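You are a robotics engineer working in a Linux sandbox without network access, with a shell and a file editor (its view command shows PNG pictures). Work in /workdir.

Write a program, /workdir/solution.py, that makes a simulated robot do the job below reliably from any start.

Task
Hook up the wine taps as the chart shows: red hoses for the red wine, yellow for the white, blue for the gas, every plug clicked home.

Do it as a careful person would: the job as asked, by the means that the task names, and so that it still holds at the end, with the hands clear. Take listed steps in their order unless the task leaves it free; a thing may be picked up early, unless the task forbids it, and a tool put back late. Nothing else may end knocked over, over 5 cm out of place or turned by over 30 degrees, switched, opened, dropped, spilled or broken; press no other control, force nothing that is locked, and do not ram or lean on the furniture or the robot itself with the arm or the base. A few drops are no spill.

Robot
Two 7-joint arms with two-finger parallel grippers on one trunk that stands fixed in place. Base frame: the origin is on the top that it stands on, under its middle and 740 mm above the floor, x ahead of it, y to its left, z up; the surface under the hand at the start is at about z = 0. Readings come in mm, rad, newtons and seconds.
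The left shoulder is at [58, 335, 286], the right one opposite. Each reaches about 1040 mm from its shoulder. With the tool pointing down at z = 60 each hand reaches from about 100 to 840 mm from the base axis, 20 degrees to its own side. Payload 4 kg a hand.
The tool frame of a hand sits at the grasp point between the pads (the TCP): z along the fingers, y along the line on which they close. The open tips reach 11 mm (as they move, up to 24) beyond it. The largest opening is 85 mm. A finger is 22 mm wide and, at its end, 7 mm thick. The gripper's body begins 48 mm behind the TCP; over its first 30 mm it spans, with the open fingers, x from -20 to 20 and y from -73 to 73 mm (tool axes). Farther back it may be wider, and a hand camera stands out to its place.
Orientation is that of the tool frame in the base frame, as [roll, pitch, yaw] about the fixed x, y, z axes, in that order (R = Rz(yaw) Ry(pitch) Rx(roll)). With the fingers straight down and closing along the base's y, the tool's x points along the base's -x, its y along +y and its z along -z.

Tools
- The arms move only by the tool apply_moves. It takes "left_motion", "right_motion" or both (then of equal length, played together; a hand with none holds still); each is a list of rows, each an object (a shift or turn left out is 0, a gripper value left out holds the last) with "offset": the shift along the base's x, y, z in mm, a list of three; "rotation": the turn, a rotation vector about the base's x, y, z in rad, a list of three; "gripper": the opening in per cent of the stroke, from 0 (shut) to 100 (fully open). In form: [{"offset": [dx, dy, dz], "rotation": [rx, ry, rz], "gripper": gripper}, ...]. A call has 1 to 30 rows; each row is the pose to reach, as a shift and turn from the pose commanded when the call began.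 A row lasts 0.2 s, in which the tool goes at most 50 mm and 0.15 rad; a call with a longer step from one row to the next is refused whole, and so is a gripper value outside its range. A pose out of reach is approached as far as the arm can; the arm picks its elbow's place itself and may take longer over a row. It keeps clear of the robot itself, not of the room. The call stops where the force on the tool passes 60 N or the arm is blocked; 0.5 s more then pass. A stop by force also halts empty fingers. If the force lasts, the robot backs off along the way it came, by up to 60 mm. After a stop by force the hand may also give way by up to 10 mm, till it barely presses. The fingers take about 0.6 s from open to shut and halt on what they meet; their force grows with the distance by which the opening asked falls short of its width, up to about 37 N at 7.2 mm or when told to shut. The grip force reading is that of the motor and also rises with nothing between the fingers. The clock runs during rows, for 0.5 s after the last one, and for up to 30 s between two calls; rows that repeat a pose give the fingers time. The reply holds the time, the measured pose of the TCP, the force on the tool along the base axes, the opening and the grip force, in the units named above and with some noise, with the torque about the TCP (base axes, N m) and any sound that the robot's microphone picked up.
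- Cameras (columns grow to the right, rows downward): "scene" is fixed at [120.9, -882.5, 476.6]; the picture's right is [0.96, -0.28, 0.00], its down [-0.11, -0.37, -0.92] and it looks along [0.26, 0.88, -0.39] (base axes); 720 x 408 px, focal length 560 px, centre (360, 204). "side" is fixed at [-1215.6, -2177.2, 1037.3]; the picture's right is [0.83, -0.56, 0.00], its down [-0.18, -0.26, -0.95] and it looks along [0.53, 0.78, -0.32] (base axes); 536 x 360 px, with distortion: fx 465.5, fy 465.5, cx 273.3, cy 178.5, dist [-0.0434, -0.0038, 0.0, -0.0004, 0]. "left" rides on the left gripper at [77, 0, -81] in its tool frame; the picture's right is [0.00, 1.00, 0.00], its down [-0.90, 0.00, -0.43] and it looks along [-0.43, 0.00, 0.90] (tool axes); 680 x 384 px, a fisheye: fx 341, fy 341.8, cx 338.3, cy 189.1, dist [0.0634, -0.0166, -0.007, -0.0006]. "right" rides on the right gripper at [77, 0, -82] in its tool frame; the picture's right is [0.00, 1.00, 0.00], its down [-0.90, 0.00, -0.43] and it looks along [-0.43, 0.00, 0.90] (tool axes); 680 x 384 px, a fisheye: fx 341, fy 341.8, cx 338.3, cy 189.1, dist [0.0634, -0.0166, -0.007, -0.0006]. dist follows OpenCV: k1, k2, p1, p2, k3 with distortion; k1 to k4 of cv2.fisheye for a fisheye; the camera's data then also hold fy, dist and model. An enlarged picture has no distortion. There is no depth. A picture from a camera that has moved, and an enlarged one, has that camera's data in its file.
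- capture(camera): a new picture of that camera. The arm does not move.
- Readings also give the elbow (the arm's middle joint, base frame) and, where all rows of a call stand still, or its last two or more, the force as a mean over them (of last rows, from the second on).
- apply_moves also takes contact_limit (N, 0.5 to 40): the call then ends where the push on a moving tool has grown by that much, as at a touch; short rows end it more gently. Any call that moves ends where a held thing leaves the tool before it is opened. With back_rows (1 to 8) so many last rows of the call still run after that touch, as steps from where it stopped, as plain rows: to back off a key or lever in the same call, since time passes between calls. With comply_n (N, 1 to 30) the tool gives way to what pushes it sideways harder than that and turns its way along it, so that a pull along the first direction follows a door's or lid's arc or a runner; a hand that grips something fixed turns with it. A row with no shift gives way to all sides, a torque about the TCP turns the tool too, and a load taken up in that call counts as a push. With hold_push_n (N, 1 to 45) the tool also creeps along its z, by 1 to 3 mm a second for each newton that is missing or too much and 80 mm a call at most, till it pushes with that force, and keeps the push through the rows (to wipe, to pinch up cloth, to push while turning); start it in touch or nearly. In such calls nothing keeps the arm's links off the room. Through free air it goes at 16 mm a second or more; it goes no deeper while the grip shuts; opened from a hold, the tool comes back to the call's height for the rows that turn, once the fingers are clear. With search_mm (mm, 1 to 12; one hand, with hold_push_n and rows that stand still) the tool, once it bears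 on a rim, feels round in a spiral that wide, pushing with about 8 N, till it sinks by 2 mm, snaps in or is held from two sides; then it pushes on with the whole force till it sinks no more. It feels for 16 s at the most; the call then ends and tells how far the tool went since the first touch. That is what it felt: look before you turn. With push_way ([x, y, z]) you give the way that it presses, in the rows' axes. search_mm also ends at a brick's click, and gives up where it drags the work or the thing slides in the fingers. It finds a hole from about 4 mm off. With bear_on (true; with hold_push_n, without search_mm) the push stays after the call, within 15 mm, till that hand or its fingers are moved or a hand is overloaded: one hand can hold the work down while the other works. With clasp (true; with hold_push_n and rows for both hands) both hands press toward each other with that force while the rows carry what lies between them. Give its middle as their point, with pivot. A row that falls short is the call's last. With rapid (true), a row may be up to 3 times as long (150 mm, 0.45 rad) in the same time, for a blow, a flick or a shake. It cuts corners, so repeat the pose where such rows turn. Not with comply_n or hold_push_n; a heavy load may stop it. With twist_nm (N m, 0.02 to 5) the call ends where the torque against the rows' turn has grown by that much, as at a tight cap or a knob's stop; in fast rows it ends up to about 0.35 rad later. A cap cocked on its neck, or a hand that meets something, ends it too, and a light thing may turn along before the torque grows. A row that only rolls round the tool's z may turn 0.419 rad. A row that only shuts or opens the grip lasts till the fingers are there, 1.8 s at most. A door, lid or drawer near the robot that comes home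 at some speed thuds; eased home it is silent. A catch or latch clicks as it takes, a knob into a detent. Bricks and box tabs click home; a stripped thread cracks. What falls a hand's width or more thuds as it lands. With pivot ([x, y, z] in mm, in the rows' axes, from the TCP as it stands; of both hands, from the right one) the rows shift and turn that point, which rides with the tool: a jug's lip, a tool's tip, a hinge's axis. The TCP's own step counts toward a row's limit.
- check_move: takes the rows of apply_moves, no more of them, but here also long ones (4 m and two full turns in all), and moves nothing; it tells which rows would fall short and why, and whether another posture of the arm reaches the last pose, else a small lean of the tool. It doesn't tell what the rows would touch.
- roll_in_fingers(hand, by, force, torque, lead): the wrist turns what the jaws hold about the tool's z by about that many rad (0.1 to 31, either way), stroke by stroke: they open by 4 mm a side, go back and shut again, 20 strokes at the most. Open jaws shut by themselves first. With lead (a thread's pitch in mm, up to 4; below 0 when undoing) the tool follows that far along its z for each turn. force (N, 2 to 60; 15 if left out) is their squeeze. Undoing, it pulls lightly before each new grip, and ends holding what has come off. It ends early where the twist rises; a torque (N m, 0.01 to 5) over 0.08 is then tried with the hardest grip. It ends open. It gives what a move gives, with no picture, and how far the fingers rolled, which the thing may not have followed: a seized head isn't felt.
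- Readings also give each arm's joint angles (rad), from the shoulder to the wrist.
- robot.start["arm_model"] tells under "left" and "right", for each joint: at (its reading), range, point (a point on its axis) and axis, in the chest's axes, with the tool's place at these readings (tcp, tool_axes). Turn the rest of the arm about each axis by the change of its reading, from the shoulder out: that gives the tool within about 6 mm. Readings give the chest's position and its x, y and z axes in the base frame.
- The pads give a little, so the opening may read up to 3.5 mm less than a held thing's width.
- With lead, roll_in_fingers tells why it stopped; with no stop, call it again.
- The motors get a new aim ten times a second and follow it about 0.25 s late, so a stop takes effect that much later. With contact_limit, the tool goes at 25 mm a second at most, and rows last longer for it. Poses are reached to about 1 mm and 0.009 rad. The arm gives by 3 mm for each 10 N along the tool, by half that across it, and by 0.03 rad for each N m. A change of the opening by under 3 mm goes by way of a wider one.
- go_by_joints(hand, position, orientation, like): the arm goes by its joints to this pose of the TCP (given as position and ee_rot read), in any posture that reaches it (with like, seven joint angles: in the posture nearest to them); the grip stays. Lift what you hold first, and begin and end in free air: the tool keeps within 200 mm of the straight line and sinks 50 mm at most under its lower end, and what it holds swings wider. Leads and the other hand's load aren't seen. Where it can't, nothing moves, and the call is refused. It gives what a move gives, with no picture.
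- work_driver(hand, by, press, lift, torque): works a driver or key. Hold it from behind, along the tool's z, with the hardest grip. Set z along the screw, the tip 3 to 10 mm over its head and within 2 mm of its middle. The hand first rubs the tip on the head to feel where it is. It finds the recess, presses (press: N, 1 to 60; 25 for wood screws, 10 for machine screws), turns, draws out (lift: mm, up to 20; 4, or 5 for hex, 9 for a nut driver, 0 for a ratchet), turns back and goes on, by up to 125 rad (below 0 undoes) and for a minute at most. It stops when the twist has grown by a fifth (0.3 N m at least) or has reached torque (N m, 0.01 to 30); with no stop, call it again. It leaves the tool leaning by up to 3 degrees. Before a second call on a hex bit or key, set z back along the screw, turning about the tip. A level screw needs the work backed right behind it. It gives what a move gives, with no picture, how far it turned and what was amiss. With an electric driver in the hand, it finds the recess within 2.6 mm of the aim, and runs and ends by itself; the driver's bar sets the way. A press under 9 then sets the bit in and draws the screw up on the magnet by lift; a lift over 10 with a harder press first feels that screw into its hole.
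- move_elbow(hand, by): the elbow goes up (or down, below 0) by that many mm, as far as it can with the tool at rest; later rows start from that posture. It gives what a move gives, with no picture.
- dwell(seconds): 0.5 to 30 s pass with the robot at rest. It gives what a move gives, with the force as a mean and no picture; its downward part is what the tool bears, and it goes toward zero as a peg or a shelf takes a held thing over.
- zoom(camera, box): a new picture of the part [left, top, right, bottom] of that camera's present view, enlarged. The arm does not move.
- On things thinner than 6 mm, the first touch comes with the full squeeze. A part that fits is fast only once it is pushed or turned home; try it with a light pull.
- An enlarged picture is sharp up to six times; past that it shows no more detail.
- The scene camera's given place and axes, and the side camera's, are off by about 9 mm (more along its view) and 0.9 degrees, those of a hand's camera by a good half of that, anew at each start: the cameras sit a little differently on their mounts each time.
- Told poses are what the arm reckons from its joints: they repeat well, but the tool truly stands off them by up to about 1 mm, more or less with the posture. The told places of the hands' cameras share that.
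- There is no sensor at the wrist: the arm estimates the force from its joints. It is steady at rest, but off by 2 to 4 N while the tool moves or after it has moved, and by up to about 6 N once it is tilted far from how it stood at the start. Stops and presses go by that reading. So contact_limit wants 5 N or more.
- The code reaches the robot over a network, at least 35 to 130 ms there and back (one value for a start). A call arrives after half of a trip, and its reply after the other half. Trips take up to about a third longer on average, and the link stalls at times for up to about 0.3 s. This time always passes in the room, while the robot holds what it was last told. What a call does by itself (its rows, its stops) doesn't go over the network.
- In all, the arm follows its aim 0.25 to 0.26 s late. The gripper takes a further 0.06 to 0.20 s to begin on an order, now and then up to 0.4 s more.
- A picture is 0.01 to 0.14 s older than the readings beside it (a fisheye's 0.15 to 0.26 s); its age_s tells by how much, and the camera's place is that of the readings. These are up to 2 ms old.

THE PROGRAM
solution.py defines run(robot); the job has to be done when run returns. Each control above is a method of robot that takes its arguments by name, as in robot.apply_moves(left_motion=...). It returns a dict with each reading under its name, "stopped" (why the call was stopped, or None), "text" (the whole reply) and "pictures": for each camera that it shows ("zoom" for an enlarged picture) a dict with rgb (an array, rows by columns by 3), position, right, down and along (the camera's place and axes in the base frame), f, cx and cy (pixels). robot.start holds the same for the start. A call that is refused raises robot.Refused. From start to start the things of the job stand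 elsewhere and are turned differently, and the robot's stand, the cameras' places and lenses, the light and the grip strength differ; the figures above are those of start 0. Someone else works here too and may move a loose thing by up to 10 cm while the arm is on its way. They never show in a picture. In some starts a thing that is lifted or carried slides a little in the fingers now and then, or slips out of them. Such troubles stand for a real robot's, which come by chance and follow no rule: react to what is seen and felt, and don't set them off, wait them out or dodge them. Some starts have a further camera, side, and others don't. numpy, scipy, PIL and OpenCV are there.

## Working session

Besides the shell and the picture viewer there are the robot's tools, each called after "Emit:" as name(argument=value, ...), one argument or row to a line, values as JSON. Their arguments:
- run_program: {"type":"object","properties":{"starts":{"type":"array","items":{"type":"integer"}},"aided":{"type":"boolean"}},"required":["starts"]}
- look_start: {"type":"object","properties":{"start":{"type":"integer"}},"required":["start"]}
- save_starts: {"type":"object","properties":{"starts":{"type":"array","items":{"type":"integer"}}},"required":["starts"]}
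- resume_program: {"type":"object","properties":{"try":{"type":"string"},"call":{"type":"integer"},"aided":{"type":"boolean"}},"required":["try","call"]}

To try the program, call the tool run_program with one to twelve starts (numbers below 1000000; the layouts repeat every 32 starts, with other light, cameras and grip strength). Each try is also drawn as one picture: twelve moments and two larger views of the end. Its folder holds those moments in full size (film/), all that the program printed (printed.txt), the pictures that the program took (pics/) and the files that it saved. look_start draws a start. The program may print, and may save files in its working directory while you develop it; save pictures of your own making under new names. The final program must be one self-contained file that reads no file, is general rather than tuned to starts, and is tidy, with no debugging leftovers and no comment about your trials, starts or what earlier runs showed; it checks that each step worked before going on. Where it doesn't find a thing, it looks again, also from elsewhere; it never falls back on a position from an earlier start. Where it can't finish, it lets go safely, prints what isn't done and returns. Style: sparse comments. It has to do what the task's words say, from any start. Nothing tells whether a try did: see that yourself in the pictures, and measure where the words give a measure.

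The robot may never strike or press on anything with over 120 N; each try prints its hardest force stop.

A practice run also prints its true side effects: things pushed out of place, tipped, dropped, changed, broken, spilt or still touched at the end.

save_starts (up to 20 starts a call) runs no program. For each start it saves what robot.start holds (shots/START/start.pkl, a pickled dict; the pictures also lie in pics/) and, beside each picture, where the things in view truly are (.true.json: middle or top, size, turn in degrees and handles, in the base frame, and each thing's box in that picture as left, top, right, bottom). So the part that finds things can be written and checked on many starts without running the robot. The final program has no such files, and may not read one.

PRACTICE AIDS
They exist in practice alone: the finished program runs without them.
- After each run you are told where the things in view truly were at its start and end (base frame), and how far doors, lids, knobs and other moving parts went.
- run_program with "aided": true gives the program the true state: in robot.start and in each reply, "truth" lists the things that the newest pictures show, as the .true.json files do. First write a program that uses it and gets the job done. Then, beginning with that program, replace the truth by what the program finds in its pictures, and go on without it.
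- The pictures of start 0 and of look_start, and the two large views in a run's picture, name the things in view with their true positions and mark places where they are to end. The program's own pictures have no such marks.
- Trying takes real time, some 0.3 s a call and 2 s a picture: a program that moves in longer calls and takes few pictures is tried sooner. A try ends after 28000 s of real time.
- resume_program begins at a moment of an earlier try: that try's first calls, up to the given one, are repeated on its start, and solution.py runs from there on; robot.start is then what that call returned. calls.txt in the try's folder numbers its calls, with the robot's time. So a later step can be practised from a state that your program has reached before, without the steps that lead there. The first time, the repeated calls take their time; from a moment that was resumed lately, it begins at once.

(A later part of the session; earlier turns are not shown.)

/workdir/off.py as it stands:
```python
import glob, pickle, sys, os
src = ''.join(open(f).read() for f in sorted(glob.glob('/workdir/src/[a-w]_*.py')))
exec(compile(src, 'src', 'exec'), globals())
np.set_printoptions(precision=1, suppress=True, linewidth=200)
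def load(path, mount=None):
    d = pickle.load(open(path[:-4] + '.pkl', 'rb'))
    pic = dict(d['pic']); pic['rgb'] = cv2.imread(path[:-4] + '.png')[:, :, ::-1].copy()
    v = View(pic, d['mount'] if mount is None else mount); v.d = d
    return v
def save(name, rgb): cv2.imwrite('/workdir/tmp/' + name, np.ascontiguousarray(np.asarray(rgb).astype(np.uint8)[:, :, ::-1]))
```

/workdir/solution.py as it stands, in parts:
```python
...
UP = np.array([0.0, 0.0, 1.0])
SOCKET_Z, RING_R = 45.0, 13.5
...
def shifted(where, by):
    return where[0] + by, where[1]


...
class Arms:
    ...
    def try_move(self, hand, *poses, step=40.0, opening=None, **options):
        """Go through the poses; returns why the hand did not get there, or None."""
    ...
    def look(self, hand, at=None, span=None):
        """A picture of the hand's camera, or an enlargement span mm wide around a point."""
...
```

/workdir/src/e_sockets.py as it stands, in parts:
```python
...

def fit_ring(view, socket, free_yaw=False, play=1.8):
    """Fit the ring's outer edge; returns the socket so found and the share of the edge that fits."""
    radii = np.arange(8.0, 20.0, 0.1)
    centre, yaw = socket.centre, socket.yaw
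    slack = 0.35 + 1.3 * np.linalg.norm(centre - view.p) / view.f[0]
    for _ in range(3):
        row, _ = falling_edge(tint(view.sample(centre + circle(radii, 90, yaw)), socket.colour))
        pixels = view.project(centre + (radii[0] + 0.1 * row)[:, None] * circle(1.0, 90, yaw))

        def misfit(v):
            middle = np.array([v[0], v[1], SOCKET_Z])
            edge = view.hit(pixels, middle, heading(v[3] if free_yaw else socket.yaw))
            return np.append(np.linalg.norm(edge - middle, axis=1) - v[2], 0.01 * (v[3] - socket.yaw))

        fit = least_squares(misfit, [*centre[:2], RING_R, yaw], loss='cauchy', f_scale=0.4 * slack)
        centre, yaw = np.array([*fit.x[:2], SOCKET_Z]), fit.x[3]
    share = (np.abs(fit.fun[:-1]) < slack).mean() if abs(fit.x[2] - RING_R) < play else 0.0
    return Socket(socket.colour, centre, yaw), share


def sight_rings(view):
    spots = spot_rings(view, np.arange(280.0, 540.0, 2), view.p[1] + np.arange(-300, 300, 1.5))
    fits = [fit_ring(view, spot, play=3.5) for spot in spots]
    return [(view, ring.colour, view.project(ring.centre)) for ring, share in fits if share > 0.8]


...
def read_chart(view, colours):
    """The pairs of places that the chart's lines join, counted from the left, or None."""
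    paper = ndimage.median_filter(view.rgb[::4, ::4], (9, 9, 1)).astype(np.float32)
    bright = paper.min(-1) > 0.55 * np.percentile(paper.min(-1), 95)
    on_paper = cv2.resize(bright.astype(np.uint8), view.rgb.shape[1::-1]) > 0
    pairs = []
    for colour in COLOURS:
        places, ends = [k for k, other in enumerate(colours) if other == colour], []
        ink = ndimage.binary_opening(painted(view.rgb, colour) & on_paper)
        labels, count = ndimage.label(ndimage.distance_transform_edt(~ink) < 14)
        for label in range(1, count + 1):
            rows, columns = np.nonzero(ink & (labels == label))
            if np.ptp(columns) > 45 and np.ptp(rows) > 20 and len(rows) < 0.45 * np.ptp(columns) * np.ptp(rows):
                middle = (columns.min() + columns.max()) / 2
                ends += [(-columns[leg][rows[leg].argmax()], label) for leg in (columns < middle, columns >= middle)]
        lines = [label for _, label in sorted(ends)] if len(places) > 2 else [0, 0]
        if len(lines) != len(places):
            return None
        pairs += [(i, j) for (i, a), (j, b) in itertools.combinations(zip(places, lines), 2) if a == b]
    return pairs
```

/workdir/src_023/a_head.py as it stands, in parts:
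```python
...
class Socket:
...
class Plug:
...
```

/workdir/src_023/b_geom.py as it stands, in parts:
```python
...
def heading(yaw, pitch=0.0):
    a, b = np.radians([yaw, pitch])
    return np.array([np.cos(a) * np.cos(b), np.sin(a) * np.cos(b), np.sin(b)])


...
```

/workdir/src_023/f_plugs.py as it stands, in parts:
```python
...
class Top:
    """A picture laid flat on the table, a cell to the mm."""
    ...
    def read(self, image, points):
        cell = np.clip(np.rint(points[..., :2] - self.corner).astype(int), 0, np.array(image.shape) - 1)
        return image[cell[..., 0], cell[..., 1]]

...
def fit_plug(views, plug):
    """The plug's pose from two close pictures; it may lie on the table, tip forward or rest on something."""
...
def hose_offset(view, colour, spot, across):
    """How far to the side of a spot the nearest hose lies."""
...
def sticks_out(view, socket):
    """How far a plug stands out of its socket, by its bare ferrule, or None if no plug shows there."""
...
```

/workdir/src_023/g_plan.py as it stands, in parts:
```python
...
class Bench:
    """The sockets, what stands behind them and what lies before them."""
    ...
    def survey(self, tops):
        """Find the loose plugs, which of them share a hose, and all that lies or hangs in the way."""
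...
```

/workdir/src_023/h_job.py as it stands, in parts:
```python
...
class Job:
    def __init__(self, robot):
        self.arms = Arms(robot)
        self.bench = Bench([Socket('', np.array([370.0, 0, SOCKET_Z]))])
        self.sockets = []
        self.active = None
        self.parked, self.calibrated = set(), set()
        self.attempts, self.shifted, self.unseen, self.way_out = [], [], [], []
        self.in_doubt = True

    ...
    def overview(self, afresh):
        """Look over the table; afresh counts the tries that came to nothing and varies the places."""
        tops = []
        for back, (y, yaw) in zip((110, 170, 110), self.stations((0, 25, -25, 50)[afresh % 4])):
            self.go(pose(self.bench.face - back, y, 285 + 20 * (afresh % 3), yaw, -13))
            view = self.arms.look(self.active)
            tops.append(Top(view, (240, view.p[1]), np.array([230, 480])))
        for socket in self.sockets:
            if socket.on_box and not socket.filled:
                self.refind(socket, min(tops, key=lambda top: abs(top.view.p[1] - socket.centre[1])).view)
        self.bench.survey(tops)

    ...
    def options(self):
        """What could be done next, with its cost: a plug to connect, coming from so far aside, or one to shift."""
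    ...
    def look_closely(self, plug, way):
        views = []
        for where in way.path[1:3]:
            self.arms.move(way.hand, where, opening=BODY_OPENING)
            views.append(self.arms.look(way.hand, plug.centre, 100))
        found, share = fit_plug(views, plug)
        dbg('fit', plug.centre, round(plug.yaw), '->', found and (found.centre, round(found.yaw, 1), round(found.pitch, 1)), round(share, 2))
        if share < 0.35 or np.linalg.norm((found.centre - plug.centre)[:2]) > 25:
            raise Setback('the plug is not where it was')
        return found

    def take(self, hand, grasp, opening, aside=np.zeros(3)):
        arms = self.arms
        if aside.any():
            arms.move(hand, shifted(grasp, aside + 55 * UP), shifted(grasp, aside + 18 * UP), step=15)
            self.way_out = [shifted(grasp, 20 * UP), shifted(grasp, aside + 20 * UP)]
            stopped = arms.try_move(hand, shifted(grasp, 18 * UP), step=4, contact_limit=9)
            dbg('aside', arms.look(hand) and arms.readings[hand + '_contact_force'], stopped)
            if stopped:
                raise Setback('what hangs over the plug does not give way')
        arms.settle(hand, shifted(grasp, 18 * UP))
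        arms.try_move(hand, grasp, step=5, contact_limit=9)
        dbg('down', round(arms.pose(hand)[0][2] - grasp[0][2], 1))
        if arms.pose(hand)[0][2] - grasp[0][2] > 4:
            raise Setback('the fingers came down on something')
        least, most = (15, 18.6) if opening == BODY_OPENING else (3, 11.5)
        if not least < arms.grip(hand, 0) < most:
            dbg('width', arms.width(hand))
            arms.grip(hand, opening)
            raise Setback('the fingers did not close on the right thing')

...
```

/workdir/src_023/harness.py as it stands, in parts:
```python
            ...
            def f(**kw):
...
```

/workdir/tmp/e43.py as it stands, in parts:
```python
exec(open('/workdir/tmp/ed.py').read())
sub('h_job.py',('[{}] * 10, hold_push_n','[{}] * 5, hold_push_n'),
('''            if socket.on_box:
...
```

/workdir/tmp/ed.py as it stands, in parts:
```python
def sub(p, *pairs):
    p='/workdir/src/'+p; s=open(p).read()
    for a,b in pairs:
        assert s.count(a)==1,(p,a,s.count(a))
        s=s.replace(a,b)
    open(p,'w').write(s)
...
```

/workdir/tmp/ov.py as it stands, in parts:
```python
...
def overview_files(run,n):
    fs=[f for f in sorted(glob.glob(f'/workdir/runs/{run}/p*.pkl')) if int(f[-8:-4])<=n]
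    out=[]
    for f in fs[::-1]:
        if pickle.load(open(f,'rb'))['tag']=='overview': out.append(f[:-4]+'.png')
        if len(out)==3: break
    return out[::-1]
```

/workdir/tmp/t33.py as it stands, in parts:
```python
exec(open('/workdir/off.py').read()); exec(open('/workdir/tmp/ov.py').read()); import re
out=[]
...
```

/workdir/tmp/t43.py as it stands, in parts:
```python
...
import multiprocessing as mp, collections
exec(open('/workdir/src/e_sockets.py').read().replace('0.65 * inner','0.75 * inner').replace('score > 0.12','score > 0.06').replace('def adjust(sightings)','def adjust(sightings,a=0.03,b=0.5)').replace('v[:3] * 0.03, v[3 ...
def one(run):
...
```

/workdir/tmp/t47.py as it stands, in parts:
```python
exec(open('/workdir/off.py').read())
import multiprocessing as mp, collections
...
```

```bash
cd /workdir; cat tmp/ov.py; cat > tmp/t48.py <<'EOF'
exec(open('/workdir/off.py').read()); exec(open('/workdir/tmp/ov.py').read()); import traceback, warnings, copy
def dbg(*a): pass
run='023_start171'
fs=overview_files(run,197); 
def attempt(name,f):
    try: r=f(); print(name,'ok',str(r)[:90].replace('\n',' '))
    except Exception as e: print(name,'EXC',type(e).__name__,str(e)[:100], traceback.extract_tb(e.__traceback__)[-1].name, [t.name for t in traceback.extract_tb(e.__traceback__)][2:5])
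rng=np.random.default_rng(0)
for kind in ('black','grey','noise','red','noblue'):
    vs=[load(f) for f in fs]
    for v in vs:
        if kind=='black': v.rgb=v.rgb*0
        if kind=='grey': v.rgb=v.rgb*0+128
        if kind=='noise': v.rgb=rng.integers(0,255,v.rgb.shape,dtype=np.uint8)
        if kind=='red': v.rgb=(v.rgb*0+np.array([150,20,20],np.uint8)).astype(np.uint8)
        if kind=='noblue': v.rgb[...,2]=np.minimum(v.rgb[...,2],v.rgb[...,0])
    S=[Socket(c,np.array(p),y,k<2,None,fl) for k,(c,p,y,fl) in enumerate(vs[0].d['sockets'])]
    for i,k in [(0,2),(1,3),(4,7),(5,8),(6,9)]: S[i].partner,S[k].partner=S[k],S[i]
    B=Bench(S); v=vs[1]; print('==',kind)
    J=Job.__new__(Job); J.bench=B; J.sockets=S; J.attempts=[]; J.shifted=[]
    if kind not in('noise','red'):
        attempt('survey',lambda:(B.survey([Top(v,(240,v.p[1]),np.array([230,480])) for v in vs]),len(B.loose)))
        attempt('options',lambda:len(list(J.options())))
    attempt('rings',lambda:sight_rings(v))
    attempt('fit_ring',lambda:fit_ring(v,S[4],True)[1])
    attempt('chart',lambda:read_chart(v,[s.colour for s in S]))
    attempt('fit_plug',lambda:fit_plug(vs[:2],Plug('red',np.array([300,-20,8.4]),10))[1])
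    attempt('fit_plug far',lambda:fit_plug(vs[:2],Plug('red',np.array([-600,-20,8.4]),10))[1])
    attempt('hose',lambda:hose_offset(v,'red',np.array([300,-20,8.4]),heading(90)))
    attempt('sticks',lambda:sticks_out(v,S[4]))
EOF
python3 tmp/t48.py 2>&1 | cut -c1-220
```

```text
import sys,glob,pickle,os
def overview_files(run,n):
    fs=[f for f in sorted(glob.glob(f'/workdir/runs/{run}/p*.pkl')) if int(f[-8:-4])<=n]
    out=[]
    for f in fs[::-1]:
        if pickle.load(open(f,'rb'))['tag']=='overview': out.append(f[:-4]+'.png')
        if len(out)==3: break
    return out[::-1]
== black
survey ok (None, 0)
options ok 0
rings ok []
fit_ring ok 0.0
chart EXC ValueError zero-size array to reduction operation maximum which has no identity _ptp ['read_chart', 'ptp', '_ptp']
fit_plug ok 0.0
fit_plug far ok 0.0
hose EXC Setback the hose is not where it was hose_offset ['hose_offset']
sticks ok None
== grey
survey ok (None, 0)
options ok 0
rings ok []
fit_ring ok 0.0
chart EXC ValueError zero-size array to reduction operation maximum which has no identity _ptp ['read_chart', 'ptp', '_ptp']
fit_plug ok 0.0
fit_plug far ok 0.0
hose EXC Setback the hose is not where it was hose_offset ['hose_offset']
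sticks ok None
== noise
rings ok []
fit_ring ok 0.4777777777777778
chart EXC ValueError zero-size array to reduction operation maximum which has no identity _ptp ['read_chart', 'ptp', '_ptp']
fit_plug ok 0.225
fit_plug far ok 0.0
hose EXC Setback the hose is not where it was hose_offset ['hose_offset']
sticks ok None
== red
rings ok []
fit_ring ok 0.0
chart ok None
fit_plug ok 0.0
fit_plug far ok 0.0
hose EXC Setback the hose is not where it was hose_offset ['hose_offset']
sticks ok None
== noblue
survey ok (None, 5)
options ok 6
rings ok [(<__main__.View object at 0x7f3cdf426350>, 'red', array([113.3, 305.4])), (<__main__.View
fit_ring ok 1.0
chart EXC ValueError zero-size array to reduction operation maximum which has no identity _ptp ['read_chart', 'ptp', '_ptp']
fit_plug ok 0.35
fit_plug far ok 0.0
hose ok [ 0.  11.2  0. ]
sticks ok None
```

```bash
cd /workdir; python3 - <<'EOF'
exec(open('/workdir/tmp/ed.py').read())
sub('e_sockets.py',
('''        labels, count = ndimage.label(ndimage.distance_transform_edt(~ink) < 14)
        for label in range(1, count + 1):
''','''        labels = ndimage.label(ndimage.distance_transform_edt(~ink) < 14)[0]
        for label in np.unique(labels[ink]):
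'''))
sub('h_job.py',
('''        self.bench = Bench([Socket('', np.array([370.0, 0, SOCKET_Z]))])
''','''        self.bench = Bench([Socket('', np.array([370.0, 0, SOCKET_Z]))])  # keeps the hands back till sockets are found
'''),
('afresh counts the tries that came to nothing and varies the places.','afresh counts the setbacks in a row and varies the places.'),
('''            stopped = arms.try_move(hand, shifted(grasp, 18 * UP), step=4, contact_limit=9)
            dbg('aside', arms.look(hand) and arms.readings[hand + '_contact_force'], stopped)
            if stopped:
''','''            if arms.try_move(hand, shifted(grasp, 18 * UP), step=4, contact_limit=9):
'''))
EOF
cat > mkfinal.sh <<'EOF'
#!/bin/bash
cd /workdir
cat src/[a-h]_*.py | grep -vE '^\s*dbg\(' | python3 -c "
import re,sys
s=sys.stdin.read()
s=re.sub(r'\n+(# -{20,})', r'\n\n\n\1', s)
sys.stdout.write(s.rstrip()+'\n')" > solution.py
python3 -m py_compile solution.py && wc -l solution.py
EOF
chmod +x mkfinal.sh; ./mkfinal.sh; grep -nE "dbg|open\(|pickle|truth|import " solution.py; awk 'length>120{print FILENAME": "FNR": "length}' solution.py; python3 -m pyflakes solution.py 2>&1 | head; grep -n '#' solution.py; python3 tmp/t48.py 2>&1 | grep EXC | cut -c1-120
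python3 - <<'EOF'
import ast,re
src=open('/workdir/solution.py').read(); t=ast.parse(src)
names=[n.name for n in ast.walk(t) if isinstance(n,(ast.FunctionDef,ast.ClassDef))]
print('unused defs',[n for n in names if len(re.findall(r'\b'+n+r'\b',src))<2])
for n in t.body:
    if isinstance(n,ast.Assign):
        for x in ast.walk(n.targets[0]):
            if isinstance(x,ast.Name) and len(re.findall(r'\b'+x.id+r'\b',src))<2: print('unused const',x.id)
for f in ast.walk(t):
    if isinstance(f,ast.FunctionDef):
        st={x.id for x in ast.walk(f) if isinstance(x,ast.Name) and isinstance(x.ctx,ast.Store)}|{a.arg for a in f.args.args}
        ld={x.id for x in ast.walk(f) if isinstance(x,ast.Name) and isinstance(x.ctx,ast.Load)}
        if st-ld-{'_','self'}: print(f.name,st-ld-{'_','self'})
EOF
cat > tmp/t49.py <<'EOF'
exec(open('/workdir/off.py').read()); import collections
C=collections.Counter()
for f in glob.glob('/workdir/runs/0[12]*/p00[2-9]*.pkl'):
    d=pickle.load(open(f,'rb'))
    if d['tag']=='consult_chart': C[str(sorted(read_chart(load(f),[s[0] for s in d['sockets']]) or []))]+=1
print(C)
EOF
python3 tmp/t49.py
```

```text
1494 solution.py
2:import functools
3:import itertools
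4:from dataclasses import dataclass, replace
6:import cv2
7:import numpy as np
8:from scipy import ndimage
9:from scipy.optimize import least_squares
10:from scipy.spatial import KDTree
11:from scipy.spatial.transform import Rotation as Rot
python3.13: No module named pyflakes
13:# Lengths are in mm, headings and tilts in degrees.
20:NOSE, TAIL, SEATED = 26.5, 23.5, 13.5  # from the middle of a plug's body to its tip, its hose, its ring
21:ROOM_LEFT = 485.0  # free room to the left of the pump's first socket
23:HOPELESS = 45.0  # cost of a traced line that is no hose
30:FREE = 24  # crowding, in square mm, that still lets the fingers down
77:# ---------------------------------------------------------------- geometry and reach
179:# ---------------------------------------------------------------- arms
295:# ---------------------------------------------------------------- pictures
367:# ---------------------------------------------------------------- sockets and chart
467:# ---------------------------------------------------------------- plugs and hoses
737:# ---------------------------------------------------------------- planning
1082:# ---------------------------------------------------------------- the job
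1087:        self.bench = Bench([Socket('', np.array([370.0, 0, SOCKET_Z]))])  # keeps the hands back till sockets are found
1395:        # The push makes the wrist give and the plug's nose dip, so the nose starts a little high.
hose EXC Setback the hose is not where it was hose_offset ['hose_offset']
hose EXC Setback the hose is not where it was hose_offset ['hose_offset']
hose EXC Setback the hose is not where it was hose_offset ['hose_offset']
hose EXC Setback the hose is not where it was hose_offset ['hose_offset']
unused defs ['run']
path_for {'roll'}
Counter({'[(0, 2), (1, 3), (4, 7), (5, 8), (6, 9)]': 109})
```

```bash
cd /workdir; cp solution.py final_024.py; cp -r src src_024; md5sum solution.py
```

```text
48612bae3c1bb577f50e5da7df5f98b7  solution.py
```

Emit:
run_program(
  starts=[1039,1040,1043,1044,1045,1046,1047,1048,1052,1054,1055,1024],
)

```text
start 1039: the program ran to its end; ended at 806 s after 477 calls; force stops 0; side effects: none; picture: runs/024_start1039/film.png
truly, at the start (base frame, mm): red hose middle [170.0, 129.0, 6.0]; red plug middle [254.0, 218.0, 9.0], turned -66.0 degrees; red plug middle [289.0, 134.0, 9.0], turned -64.0 degrees; yellow hose middle [257.0, 133.0, 4.0]; yellow plug middle [371.0, 177.0, 9.0], turned -93.0 degrees; yellow plug middle [366.0, 77.0, 9.0], turned -92.0 degrees; red hose middle [220.0, -61.0, 4.0]; red plug middle [317.0, 8.0, 8.0], turned -80.0 degrees; red plug middle [342.0, -89.0, 9.0], turned -81.0 degrees; yellow hose middle [260.0, -28.0, 13.0]; yellow plug middle [393.0, -75.0, 10.0], turned -134.0 degrees; yellow plug middle [229.0, -169.0, 9.0], turned -170.0 degrees; blue hose middle [200.0, -327.0, 4.0]; blue plug middle [342.0, -301.0, 9.0], turned -116.0 degrees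; blue plug middle [268.0, -454.0, 9.0], turned -115.0 degrees; white wine box middle [498.0, 170.0, 110.0], turned -90.0 degrees
truly, at the end (base frame, mm): red hose middle [305.0, 170.0, 30.0]; red plug middle [404.0, 285.0, 45.0], turned -89.0 degrees; red plug middle [404.0, 55.0, 45.0], turned -90.0 degrees; yellow hose middle [298.0, 88.0, 25.0]; yellow plug middle [405.0, 170.0, 45.0], turned -90.0 degrees; yellow plug middle [404.0, 5.0, 45.0], turned -90.0 degrees; red hose middle [303.0, -151.0, 26.0]; red plug middle [404.0, -45.0, 45.0], turned -90.0 degrees; red plug middle [404.0, -258.0, 45.0], turned -90.0 degrees; yellow hose middle [304.0, -209.0, 30.0]; yellow plug middle [404.0, -95.0, 45.0], turned -90.0 degrees; yellow plug middle [404.0, -322.0, 45.0], turned -91.0 degrees; blue hose middle [307.0, -294.0, 31.0]; blue plug middle [404.0, -146.0, 45.0], turned -89.0 degrees; blue plug middle [404.0, -440.0, 45.0], turned -91.0 degrees
Done: every plug clicked home as the chart shows.

start 1040: the program ran to its end; ended at 774 s after 441 calls; force stops 0; side effects: none; picture: runs/024_start1040/film.png
truly, at the start (base frame, mm): red hose middle [136.0, 204.0, 4.0]; red plug middle [249.0, 250.0, 9.0], turned -92.0 degrees; red plug middle [245.0, 150.0, 9.0], turned -92.0 degrees; yellow hose middle [145.0, -3.0, 4.0]; yellow plug middle [173.0, 137.0, 10.0], turned -32.0 degrees; yellow plug middle [282.0, -4.0, 9.0], turned -65.0 degrees; red hose middle [237.0, -15.0, 5.0]; red plug middle [355.0, 31.0, 9.0], turned -95.0 degrees; red plug middle [336.0, -103.0, 8.0], turned -109.0 degrees; yellow hose middle [223.0, -205.0, 4.0]; yellow plug middle [321.0, -132.0, 9.0], turned -77.0 degrees; yellow plug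 middle [343.0, -230.0, 9.0], turned -77.0 degrees; blue hose middle [195.0, -403.0, 4.0]; blue plug middle [306.0, -311.0, 9.0], turned -86.0 degrees; blue plug middle [317.0, -481.0, 9.0], turned -86.0 degrees; white wine box middle [498.0, 170.0, 110.0], turned -90.0 degrees
truly, at the end (base frame, mm): red hose middle [305.0, 170.0, 31.0]; red plug middle [404.0, 285.0, 45.0], turned -90.0 degrees; red plug middle [404.0, 55.0, 45.0], turned -91.0 degrees; yellow hose middle [298.0, 89.0, 24.0]; yellow plug middle [405.0, 169.0, 45.0], turned -89.0 degrees; yellow plug middle [404.0, 5.0, 45.0], turned -90.0 degrees; red hose middle [302.0, -152.0, 30.0]; red plug middle [404.0, -45.0, 45.0], turned -90.0 degrees; red plug middle [404.0, -258.0, 45.0], turned -90.0 degrees; yellow hose middle [306.0, -210.0, 23.0]; yellow plug middle [404.0, -95.0, 45.0], turned -89.0 degrees; yellow plug middle [404.0, -322.0, 45.0], turned -91.0 degrees; blue hose middle [307.0, -292.0, 28.0]; blue plug middle [404.0, -145.0, 45.0], turned -89.0 degrees; blue plug middle [404.0, -440.0, 45.0], turned -92.0 degrees
Done: every plug clicked home as the chart shows.

start 1043: the program ran to its end; ended at 827 s after 484 calls; force stops 0; side effects: none; picture: runs/024_start1043/film.png
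truly, at the start (base frame, mm): red hose middle [235.0, 301.0, 4.0]; red plug middle [307.0, 400.0, 9.0], turned -60.0 degrees; red plug middle [357.0, 313.0, 9.0], turned -61.0 degrees; yellow hose middle [180.0, 189.0, 4.0]; yellow plug middle [292.0, 237.0, 9.0], turned -89.0 degrees; yellow plug middle [290.0, 159.0, 9.0], turned -80.0 degrees; red hose middle [260.0, 21.0, 4.0]; red plug middle [366.0, 75.0, 9.0], turned -87.0 degrees; red plug middle [377.0, -21.0, 9.0], turned -86.0 degrees; yellow hose middle [253.0, -137.0, 5.0]; yellow plug middle [370.0, -103.0, 9.0], turned -98.0 degrees; yellow plug middle [357.0, -202.0, 9.0], turned -98.0 degrees; blue hose middle [155.0, -202.0, 4.0]; blue plug middle [277.0, -124.0, 9.0], turned -93.0 degrees; blue plug middle [267.0, -293.0, 9.0], turned -93.0 degrees; white wine box middle [488.0, 216.0, 110.0], turned -92.0 degrees
truly, at the end (base frame, mm): red hose middle [304.0, 219.0, 34.0]; red plug middle [404.0, 335.0, 45.0], turned -90.0 degrees; red plug middle [404.0, 105.0, 45.0], turned -90.0 degrees; yellow hose middle [295.0, 141.0, 24.0]; yellow plug middle [398.0, 220.0, 45.0], turned -92.0 degrees; yellow plug middle [404.0, 55.0, 45.0], turned -90.0 degrees; red hose middle [303.0, -101.0, 25.0]; red plug middle [404.0, 5.0, 45.0], turned -90.0 degrees; red plug middle [404.0, -208.0, 45.0], turned -90.0 degrees; yellow hose middle [304.0, -158.0, 31.0]; yellow plug middle [404.0, -45.0, 45.0], turned -89.0 degrees; yellow plug middle [404.0, -272.0, 45.0], turned -91.0 degrees; blue hose middle [307.0, -244.0, 29.0]; blue plug middle [404.0, -96.0, 45.0], turned -89.0 degrees; blue plug middle [404.0, -390.0, 45.0], turned -91.0 degrees
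Done: every plug clicked home as the chart shows.

start 1044: the program ran to its end; ended at 783 s after 457 calls; force stops 0; side effects: none; picture: runs/024_start1044/film.png
truly, at the start (base frame, mm): red hose middle [235.0, 396.0, 4.0]; red plug middle [357.0, 402.0, 9.0], turned -111.0 degrees; red plug middle [321.0, 309.0, 9.0], turned -111.0 degrees; yellow hose middle [159.0, 150.0, 6.0]; yellow plug middle [293.0, 136.0, 9.0], turned -118.0 degrees; yellow plug middle [194.0, 22.0, 9.0], turned -141.0 degrees; red hose middle [212.0, 38.0, 4.0]; red plug middle [318.0, 97.0, 9.0], turned -87.0 degrees; red plug middle [328.0, -13.0, 9.0], turned -91.0 degrees; yellow hose middle [238.0, -94.0, 4.0]; yellow plug middle [357.0, -67.0, 9.0], turned -101.0 degrees; yellow plug middle [337.0, -165.0, 9.0], turned -101.0 degrees; blue hose middle [230.0, -297.0, 4.0]; blue plug middle [365.0, -248.0, 9.0], turned -106.0 degrees; blue plug middle [319.0, -411.0, 9.0], turned -106.0 degrees; white wine box middle [487.0, 221.0, 110.0], turned -93.0 degrees
truly, at the end (base frame, mm): red hose middle [300.0, 221.0, 31.0]; red plug middle [392.0, 343.0, 45.0], turned -89.0 degrees; red plug middle [404.0, 105.0, 45.0], turned -90.0 degrees; yellow hose middle [297.0, 141.0, 26.0]; yellow plug middle [403.0, 224.0, 45.0], turned -93.0 degrees; yellow plug middle [404.0, 55.0, 45.0], turned -90.0 degrees; red hose middle [302.0, -102.0, 32.0]; red plug middle [404.0, 5.0, 45.0], turned -90.0 degrees; red plug middle [404.0, -208.0, 45.0], turned -90.0 degrees; yellow hose middle [304.0, -158.0, 29.0]; yellow plug middle [404.0, -45.0, 45.0], turned -90.0 degrees; yellow plug middle [404.0, -272.0, 45.0], turned -91.0 degrees; blue hose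 middle [308.0, -243.0, 28.0]; blue plug middle [404.0, -95.0, 45.0], turned -90.0 degrees; blue plug middle [404.0, -390.0, 45.0], turned -90.0 degrees
Done: every plug clicked home as the chart shows.

start 1045: the program ran to its end; ended at 721 s after 413 calls; force stops 0; side effects: none; picture: runs/024_start1045/film.png
truly, at the start (base frame, mm): red hose middle [231.0, 376.0, 4.0]; red plug middle [354.0, 385.0, 9.0], turned -110.0 degrees; red plug middle [319.0, 291.0, 9.0], turned -110.0 degrees; yellow hose middle [234.0, 179.0, 4.0]; yellow plug middle [341.0, 239.0, 9.0], turned -85.0 degrees; yellow plug middle [350.0, 140.0, 9.0], turned -85.0 degrees; red hose middle [221.0, 53.0, 4.0]; red plug middle [340.0, 83.0, 9.0], turned -100.0 degrees; red plug middle [323.0, -16.0, 9.0], turned -100.0 degrees; yellow hose middle [218.0, -122.0, 4.0]; yellow plug middle [324.0, -60.0, 9.0], turned -84.0 degrees; yellow plug middle [335.0, -160.0, 9.0], turned -84.0 degrees; blue hose middle [234.0, -309.0, 4.0]; blue plug middle [346.0, -218.0, 9.0], turned -87.0 degrees; blue plug middle [356.0, -387.0, 9.0], turned -87.0 degrees; white wine box middle [496.0, 205.0, 110.0], turned -93.0 degrees
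truly, at the end (base frame, mm): red hose middle [305.0, 220.0, 30.0]; red plug middle [404.0, 335.0, 45.0], turned -90.0 degrees; red plug middle [404.0, 105.0, 45.0], turned -91.0 degrees; yellow hose middle [296.0, 134.0, 24.0]; yellow plug middle [403.0, 209.0, 45.0], turned -93.0 degrees; yellow plug middle [404.0, 55.0, 45.0], turned -90.0 degrees; red hose middle [302.0, -102.0, 28.0]; red plug middle [404.0, 5.0, 45.0], turned -90.0 degrees; red plug middle [404.0, -208.0, 45.0], turned -90.0 degrees; yellow hose middle [305.0, -158.0, 26.0]; yellow plug middle [404.0, -45.0, 45.0], turned -89.0 degrees; yellow plug middle [404.0, -272.0, 45.0], turned -91.0 degrees; blue hose middle [308.0, -243.0, 25.0]; blue plug middle [404.0, -95.0, 45.0], turned -90.0 degrees; blue plug middle [404.0, -390.0, 45.0], turned -90.0 degrees
Done: every plug clicked home as the chart shows.

start 1046: the program ran to its end; ended at 853 s after 501 calls; force stops 0; side effects: none; picture: runs/024_start1046/film.png
truly, at the start (base frame, mm): red hose middle [211.0, 164.0, 6.0]; red plug middle [278.0, 259.0, 9.0], turned -62.0 degrees; red plug middle [333.0, 185.0, 9.0], turned -58.0 degrees; yellow hose middle [231.0, 161.0, 4.0]; yellow plug middle [347.0, 209.0, 9.0], turned -90.0 degrees; yellow plug middle [339.0, 107.0, 9.0], turned -91.0 degrees; red hose middle [250.0, -4.0, 4.0]; red plug middle [351.0, 66.0, 9.0], turned -79.0 degrees; red plug middle [369.0, -33.0, 9.0], turned -80.0 degrees; yellow hose middle [233.0, -200.0, 4.0]; yellow plug middle [270.0, -80.0, 9.0], turned -43.0 degrees; yellow plug middle [356.0, -164.0, 9.0], turned -51.0 degrees; blue hose middle [190.0, -246.0, 5.0]; blue plug middle [302.0, -165.0, 9.0], turned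 -90.0 degrees; blue plug middle [312.0, -303.0, 9.0], turned -77.0 degrees; white wine box middle [497.0, 220.0, 110.0], turned -90.0 degrees
truly, at the end (base frame, mm): red hose middle [305.0, 221.0, 31.0]; red plug middle [404.0, 335.0, 45.0], turned -89.0 degrees; red plug middle [404.0, 105.0, 45.0], turned -91.0 degrees; yellow hose middle [297.0, 138.0, 25.0]; yellow plug middle [404.0, 220.0, 45.0], turned -90.0 degrees; yellow plug middle [404.0, 55.0, 45.0], turned -90.0 degrees; red hose middle [303.0, -101.0, 26.0]; red plug middle [404.0, 5.0, 45.0], turned -90.0 degrees; red plug middle [404.0, -208.0, 45.0], turned -90.0 degrees; yellow hose middle [304.0, -158.0, 28.0]; yellow plug middle [404.0, -45.0, 45.0], turned -89.0 degrees; yellow plug middle [404.0, -272.0, 45.0], turned -90.0 degrees; blue hose middle [306.0, -243.0, 31.0]; blue plug middle [404.0, -96.0, 45.0], turned -88.0 degrees; blue plug middle [404.0, -390.0, 45.0], turned -91.0 degrees
Done: every plug clicked home as the chart shows.

start 1047: the program ran to its end; ended at 729 s after 416 calls; force stops 0; side effects: none; picture: runs/024_start1047/film.png
truly, at the start (base frame, mm): red hose middle [244.0, 302.0, 4.0]; red plug middle [347.0, 370.0, 9.0], turned -81.0 degrees; red plug middle [363.0, 271.0, 9.0], turned -81.0 degrees; yellow hose middle [126.0, 92.0, 6.0]; yellow plug middle [243.0, 138.0, 9.0], turned -91.0 degrees; yellow plug middle [233.0, 36.0, 9.0], turned -93.0 degrees; red hose middle [202.0, 29.0, 4.0]; red plug middle [320.0, 62.0, 9.0], turned -99.0 degrees; red plug middle [304.0, -38.0, 9.0], turned -99.0 degrees; yellow hose middle [244.0, -188.0, 4.0]; yellow plug middle [253.0, -58.0, 9.0], turned -28.0 degrees; yellow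 plug middle [370.0, -143.0, 9.0], turned -48.0 degrees; blue hose middle [205.0, -206.0, 5.0]; blue plug middle [335.0, -135.0, 9.0], turned -94.0 degrees; blue plug middle [307.0, -299.0, 9.0], turned -93.0 degrees; white wine box middle [493.0, 207.0, 110.0], turned -93.0 degrees
truly, at the end (base frame, mm): red hose middle [305.0, 220.0, 31.0]; red plug middle [405.0, 335.0, 45.0], turned -90.0 degrees; red plug middle [404.0, 105.0, 45.0], turned -91.0 degrees; yellow hose middle [295.0, 135.0, 24.0]; yellow plug middle [400.0, 212.0, 45.0], turned -93.0 degrees; yellow plug middle [404.0, 55.0, 45.0], turned -90.0 degrees; red hose middle [303.0, -102.0, 29.0]; red plug middle [404.0, 5.0, 45.0], turned -90.0 degrees; red plug middle [404.0, -208.0, 45.0], turned -90.0 degrees; yellow hose middle [306.0, -159.0, 23.0]; yellow plug middle [404.0, -45.0, 45.0], turned -90.0 degrees; yellow plug middle [404.0, -272.0, 45.0], turned -91.0 degrees; blue hose middle [307.0, -242.0, 28.0]; blue plug middle [404.0, -95.0, 45.0], turned -89.0 degrees; blue plug middle [404.0, -390.0, 45.0], turned -91.0 degrees
Done: every plug clicked home as the chart shows.

start 1048: the program ran to its end; ended at 908 s after 493 calls; force stops 0; side effects: none; picture: runs/024_start1048/film.png
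truly, at the start (base frame, mm): red hose middle [166.0, 227.0, 4.0]; red plug middle [256.0, 309.0, 9.0], turned -71.0 degrees; red plug middle [288.0, 215.0, 9.0], turned -71.0 degrees; yellow hose middle [251.0, 116.0, 4.0]; yellow plug middle [361.0, 164.0, 8.0], turned -92.0 degrees; yellow plug middle [364.0, 64.0, 9.0], turned -92.0 degrees; red hose middle [325.0, 203.0, 17.0]; red plug middle [348.0, 107.0, 9.0], turned 33.0 degrees; red plug middle [323.0, 93.0, 9.0], turned -17.0 degrees; yellow hose middle [235.0, -26.0, 4.0]; yellow plug middle [355.0, -33.0, 9.0], turned -118.0 degrees; yellow plug middle [313.0, -121.0, 9.0], turned -117.0 degrees; blue hose middle [242.0, -314.0, 4.0]; blue plug middle [344.0, -212.0, 9.0], turned -81.0 degrees; blue plug middle [371.0, -379.0, 9.0], turned -81.0 degrees; white wine box middle [498.0, 270.0, 110.0], turned -90.0 degrees
truly, at the end (base frame, mm): red hose middle [299.0, 266.0, 28.0]; red plug middle [391.0, 384.0, 45.0], turned -87.0 degrees; red plug middle [404.0, 155.0, 45.0], turned -91.0 degrees; yellow hose middle [297.0, 188.0, 29.0]; yellow plug middle [405.0, 270.0, 45.0], turned -90.0 degrees; yellow plug middle [404.0, 105.0, 45.0], turned -90.0 degrees; red hose middle [304.0, -52.0, 31.0]; red plug middle [404.0, -158.0, 45.0], turned 90.0 degrees; red plug middle [404.0, 55.0, 45.0], turned 91.0 degrees; yellow hose middle [304.0, -105.0, 28.0]; yellow plug middle [404.0, 5.0, 45.0], turned -89.0 degrees; yellow plug middle [404.0, -222.0, 45.0], turned -91.0 degrees; blue hose middle [306.0, -192.0, 32.0]; blue plug middle [404.0, -45.0, 45.0], turned -89.0 degrees; blue plug middle [404.0, -340.0, 45.0], turned -90.0 degrees
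Done: every plug clicked home as the chart shows.

start 1052: the program ran to its end; ended at 727 s after 419 calls; force stops 0; side effects: none; picture: runs/024_start1052/film.png
truly, at the start (base frame, mm): red hose middle [195.0, 308.0, 4.0]; red plug middle [290.0, 385.0, 9.0], turned -75.0 degrees; red plug middle [316.0, 288.0, 9.0], turned -75.0 degrees; yellow hose middle [209.0, 190.0, 4.0]; yellow plug middle [322.0, 237.0, 9.0], turned -91.0 degrees; yellow plug middle [320.0, 137.0, 9.0], turned -91.0 degrees; red hose middle [242.0, 16.0, 4.0]; red plug middle [355.0, 61.0, 9.0], turned -93.0 degrees; red plug middle [351.0, -39.0, 9.0], turned -92.0 degrees; yellow hose middle [155.0, -78.0, 5.0]; yellow plug middle [248.0, -9.0, 9.0], turned -79.0 degrees; yellow plug middle [279.0, -92.0, 9.0], turned -75.0 degrees; blue hose middle [187.0, -327.0, 4.0]; blue plug middle [298.0, -235.0, 9.0], turned -86.0 degrees; blue plug middle [309.0, -405.0, 9.0], turned -86.0 degrees; white wine box middle [494.0, 207.0, 110.0], turned -88.0 degrees
truly, at the end (base frame, mm): red hose middle [305.0, 220.0, 30.0]; red plug middle [404.0, 335.0, 45.0], turned -90.0 degrees; red plug middle [404.0, 105.0, 45.0], turned -91.0 degrees; yellow hose middle [296.0, 129.0, 25.0]; yellow plug middle [404.0, 204.0, 45.0], turned -88.0 degrees; yellow plug middle [404.0, 55.0, 45.0], turned -90.0 degrees; red hose middle [303.0, -102.0, 29.0]; red plug middle [404.0, 5.0, 45.0], turned -90.0 degrees; red plug middle [404.0, -208.0, 45.0], turned -90.0 degrees; yellow hose middle [304.0, -161.0, 27.0]; yellow plug middle [404.0, -46.0, 45.0], turned -88.0 degrees; yellow plug middle [404.0, -272.0, 45.0], turned -90.0 degrees; blue hose middle [308.0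, -243.0, 26.0]; blue plug middle [404.0, -95.0, 45.0], turned -89.0 degrees; blue plug middle [404.0, -390.0, 45.0], turned -91.0 degrees
Done: every plug clicked home as the chart shows.

start 1054: the program ran to its end; ended at 900 s after 515 calls; force stops 0; side effects: none; picture: runs/024_start1054/film.png
truly, at the start (base frame, mm): red hose middle [161.0, 193.0, 4.0]; red plug middle [254.0, 272.0, 9.0], turned -74.0 degrees; red plug middle [282.0, 176.0, 9.0], turned -74.0 degrees; yellow hose middle [160.0, 51.0, 6.0]; yellow plug middle [256.0, 125.0, 9.0], turned -76.0 degrees; yellow plug middle [280.0, 33.0, 9.0], turned -75.0 degrees; red hose middle [259.0, 22.0, 4.0]; red plug middle [370.0, 73.0, 9.0], turned -89.0 degrees; red plug middle [371.0, -27.0, 9.0], turned -89.0 degrees; yellow hose middle [220.0, -176.0, 5.0]; yellow plug middle [310.0, -93.0, 9.0], turned -71.0 degrees; yellow plug middle [340.0, -185.0, 9.0], turned -70.0 degrees; blue hose middle [236.0, -256.0, 4.0]; blue plug middle [322.0, -140.0, 9.0], turned -72.0 degrees; blue plug middle [373.0, -302.0, 9.0], turned -72.0 degrees; white wine box middle [486.0, 205.0, 110.0], turned -95.0 degrees
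truly, at the end (base frame, mm): red hose middle [306.0, 219.0, 28.0]; red plug middle [404.0, 335.0, 45.0], turned -90.0 degrees; red plug middle [404.0, 105.0, 45.0], turned -90.0 degrees; yellow hose middle [295.0, 136.0, 28.0]; yellow plug middle [401.0, 211.0, 45.0], turned -95.0 degrees; yellow plug middle [404.0, 55.0, 45.0], turned -90.0 degrees; red hose middle [302.0, -102.0, 29.0]; red plug middle [404.0, 5.0, 45.0], turned -90.0 degrees; red plug middle [404.0, -208.0, 45.0], turned -90.0 degrees; yellow hose middle [304.0, -159.0, 27.0]; yellow plug middle [404.0, -45.0, 45.0], turned -89.0 degrees; yellow plug middle [404.0, -272.0, 45.0], turned -91.0 degrees; blue hose middle [308.0, -243.0, 27.0]; blue plug middle [404.0, -95.0, 45.0], turned -89.0 degrees; blue plug middle [404.0, -390.0, 45.0], turned -90.0 degrees
Done: every plug clicked home as the chart shows.

start 1055: the program ran to its end; ended at 828 s after 468 calls; force stops 0; side effects: none; picture: runs/024_start1055/film.png
truly, at the start (base frame, mm): red hose middle [169.0, 143.0, 5.0]; red plug middle [269.0, 204.0, 9.0], turned -83.0 degrees; red plug middle [286.0, 135.0, 9.0], turned -70.0 degrees; yellow hose middle [189.0, 121.0, 4.0]; yellow plug middle [315.0, 158.0, 9.0], turned -94.0 degrees; yellow plug middle [282.0, 43.0, 9.0], turned -103.0 degrees; red hose middle [239.0, -57.0, 4.0]; red plug middle [336.0, 17.0, 9.0], turned -77.0 degrees; red plug middle [359.0, -80.0, 9.0], turned -77.0 degrees; yellow hose middle [250.0, -174.0, 4.0]; yellow plug middle [361.0, -124.0, 9.0], turned -90.0 degrees; yellow plug middle [362.0, -224.0, 9.0], turned -90.0 degrees; blue hose middle [235.0, -372.0, 4.0]; blue plug middle [362.0, -304.0, 9.0], turned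 -98.0 degrees; blue plug middle [339.0, -472.0, 9.0], turned -98.0 degrees; white wine box middle [498.0, 170.0, 110.0], turned -90.0 degrees
truly, at the end (base frame, mm): red hose middle [305.0, 170.0, 30.0]; red plug middle [405.0, 285.0, 45.0], turned -89.0 degrees; red plug middle [404.0, 55.0, 45.0], turned -91.0 degrees; yellow hose middle [298.0, 88.0, 24.0]; yellow plug middle [404.0, 170.0, 45.0], turned -90.0 degrees; yellow plug middle [404.0, 5.0, 45.0], turned -90.0 degrees; red hose middle [303.0, -151.0, 25.0]; red plug middle [404.0, -45.0, 45.0], turned -90.0 degrees; red plug middle [404.0, -258.0, 45.0], turned -90.0 degrees; yellow hose middle [304.0, -208.0, 28.0]; yellow plug middle [404.0, -95.0, 45.0], turned -89.0 degrees; yellow plug middle [404.0, -322.0, 45.0], turned -91.0 degrees; blue hose middle [307.0, -293.0, 31.0]; blue plug middle [404.0, -145.0, 45.0], turned -89.0 degrees; blue plug middle [404.0, -440.0, 45.0], turned -90.0 degrees
Done: every plug clicked home as the chart shows.

start 1024: the program ran to its end; ended at 901 s after 511 calls; force stops 0; side effects: none; picture: runs/024_start1024/film.png
truly, at the start (base frame, mm): red hose middle [240.0, 197.0, 4.0]; red plug middle [348.0, 256.0, 9.0], turned -85.0 degrees; red plug middle [355.0, 156.0, 9.0], turned -85.0 degrees; yellow hose middle [168.0, 84.0, 6.0]; yellow plug middle [277.0, 135.0, 9.0], turned -89.0 degrees; yellow plug middle [283.0, 48.0, 9.0], turned -85.0 degrees; red hose middle [249.0, 31.0, 4.0]; red plug middle [356.0, 92.0, 9.0], turned -84.0 degrees; red plug middle [365.0, -7.0, 9.0], turned -85.0 degrees; yellow hose middle [202.0, -95.0, 6.0]; yellow plug middle [321.0, -67.0, 9.0], turned -102.0 degrees; yellow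 plug middle [300.0, -175.0, 9.0], turned -106.0 degrees; blue hose middle [230.0, -211.0, 4.0]; blue plug middle [345.0, -123.0, 9.0], turned -90.0 degrees; blue plug middle [348.0, -296.0, 9.0], turned -89.0 degrees; white wine box middle [483.0, 211.0, 110.0], turned -89.0 degrees
truly, at the end (base frame, mm): red hose middle [306.0, 221.0, 29.0]; red plug middle [404.0, 335.0, 45.0], turned -90.0 degrees; red plug middle [404.0, 105.0, 45.0], turned -91.0 degrees; yellow hose middle [289.0, 128.0, 28.0]; yellow plug middle [390.0, 210.0, 45.0], turned -89.0 degrees; yellow plug middle [404.0, 55.0, 45.0], turned -90.0 degrees; red hose middle [302.0, -102.0, 28.0]; red plug middle [404.0, 5.0, 45.0], turned -90.0 degrees; red plug middle [404.0, -208.0, 45.0], turned -90.0 degrees; yellow hose middle [305.0, -158.0, 27.0]; yellow plug middle [404.0, -45.0, 45.0], turned -89.0 degrees; yellow plug middle [404.0, -272.0, 45.0], turned -91.0 degrees; blue hose middle [308.0, -243.0, 26.0]; blue plug middle [404.0, -95.0, 45.0], turned -90.0 degrees; blue plug middle [404.0, -390.0, 45.0], turned -90.0 degrees
Setback: the fingers came down on something
Done: every plug clicked home as the chart shows.
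```

```bash
cd /workdir; ls runs/024_start1048 runs/024_start1048/pics | tail -22; python3 - <<'EOF'
import cv2,glob,numpy as np
fs=sorted(glob.glob('/workdir/runs/024_start1048/pics/*zoom*.png'))[-10:]
ims=[cv2.resize(cv2.imread(f),(280,280)) for f in fs]
end=cv2.imread(sorted(glob.glob('/workdir/runs/024_start1048/film/*.png'))[-1])
top=np.vstack([np.hstack(ims[:5]),np.hstack(ims[5:])]) if len(ims)==10 else np.zeros((1,1400,3),np.uint8)
end=cv2.resize(end,(1400,int(1400*end.shape[0]/end.shape[1])))
cv2.imwrite('/workdir/tmp/m.png',np.vstack([top,end]))
EOF
```

```text
512_zoom.json
512_zoom.png
531_zoom.json
531_zoom.png
532_zoom.json
532_zoom.png
533_zoom.json
533_zoom.png
536_zoom.json
536_zoom.png
537_zoom.json
537_zoom.png
538_zoom.json
538_zoom.png
539_zoom.json
539_zoom.png
542_zoom.json
542_zoom.png
543_zoom.json
543_zoom.png
544_zoom.json
544_zoom.png
```

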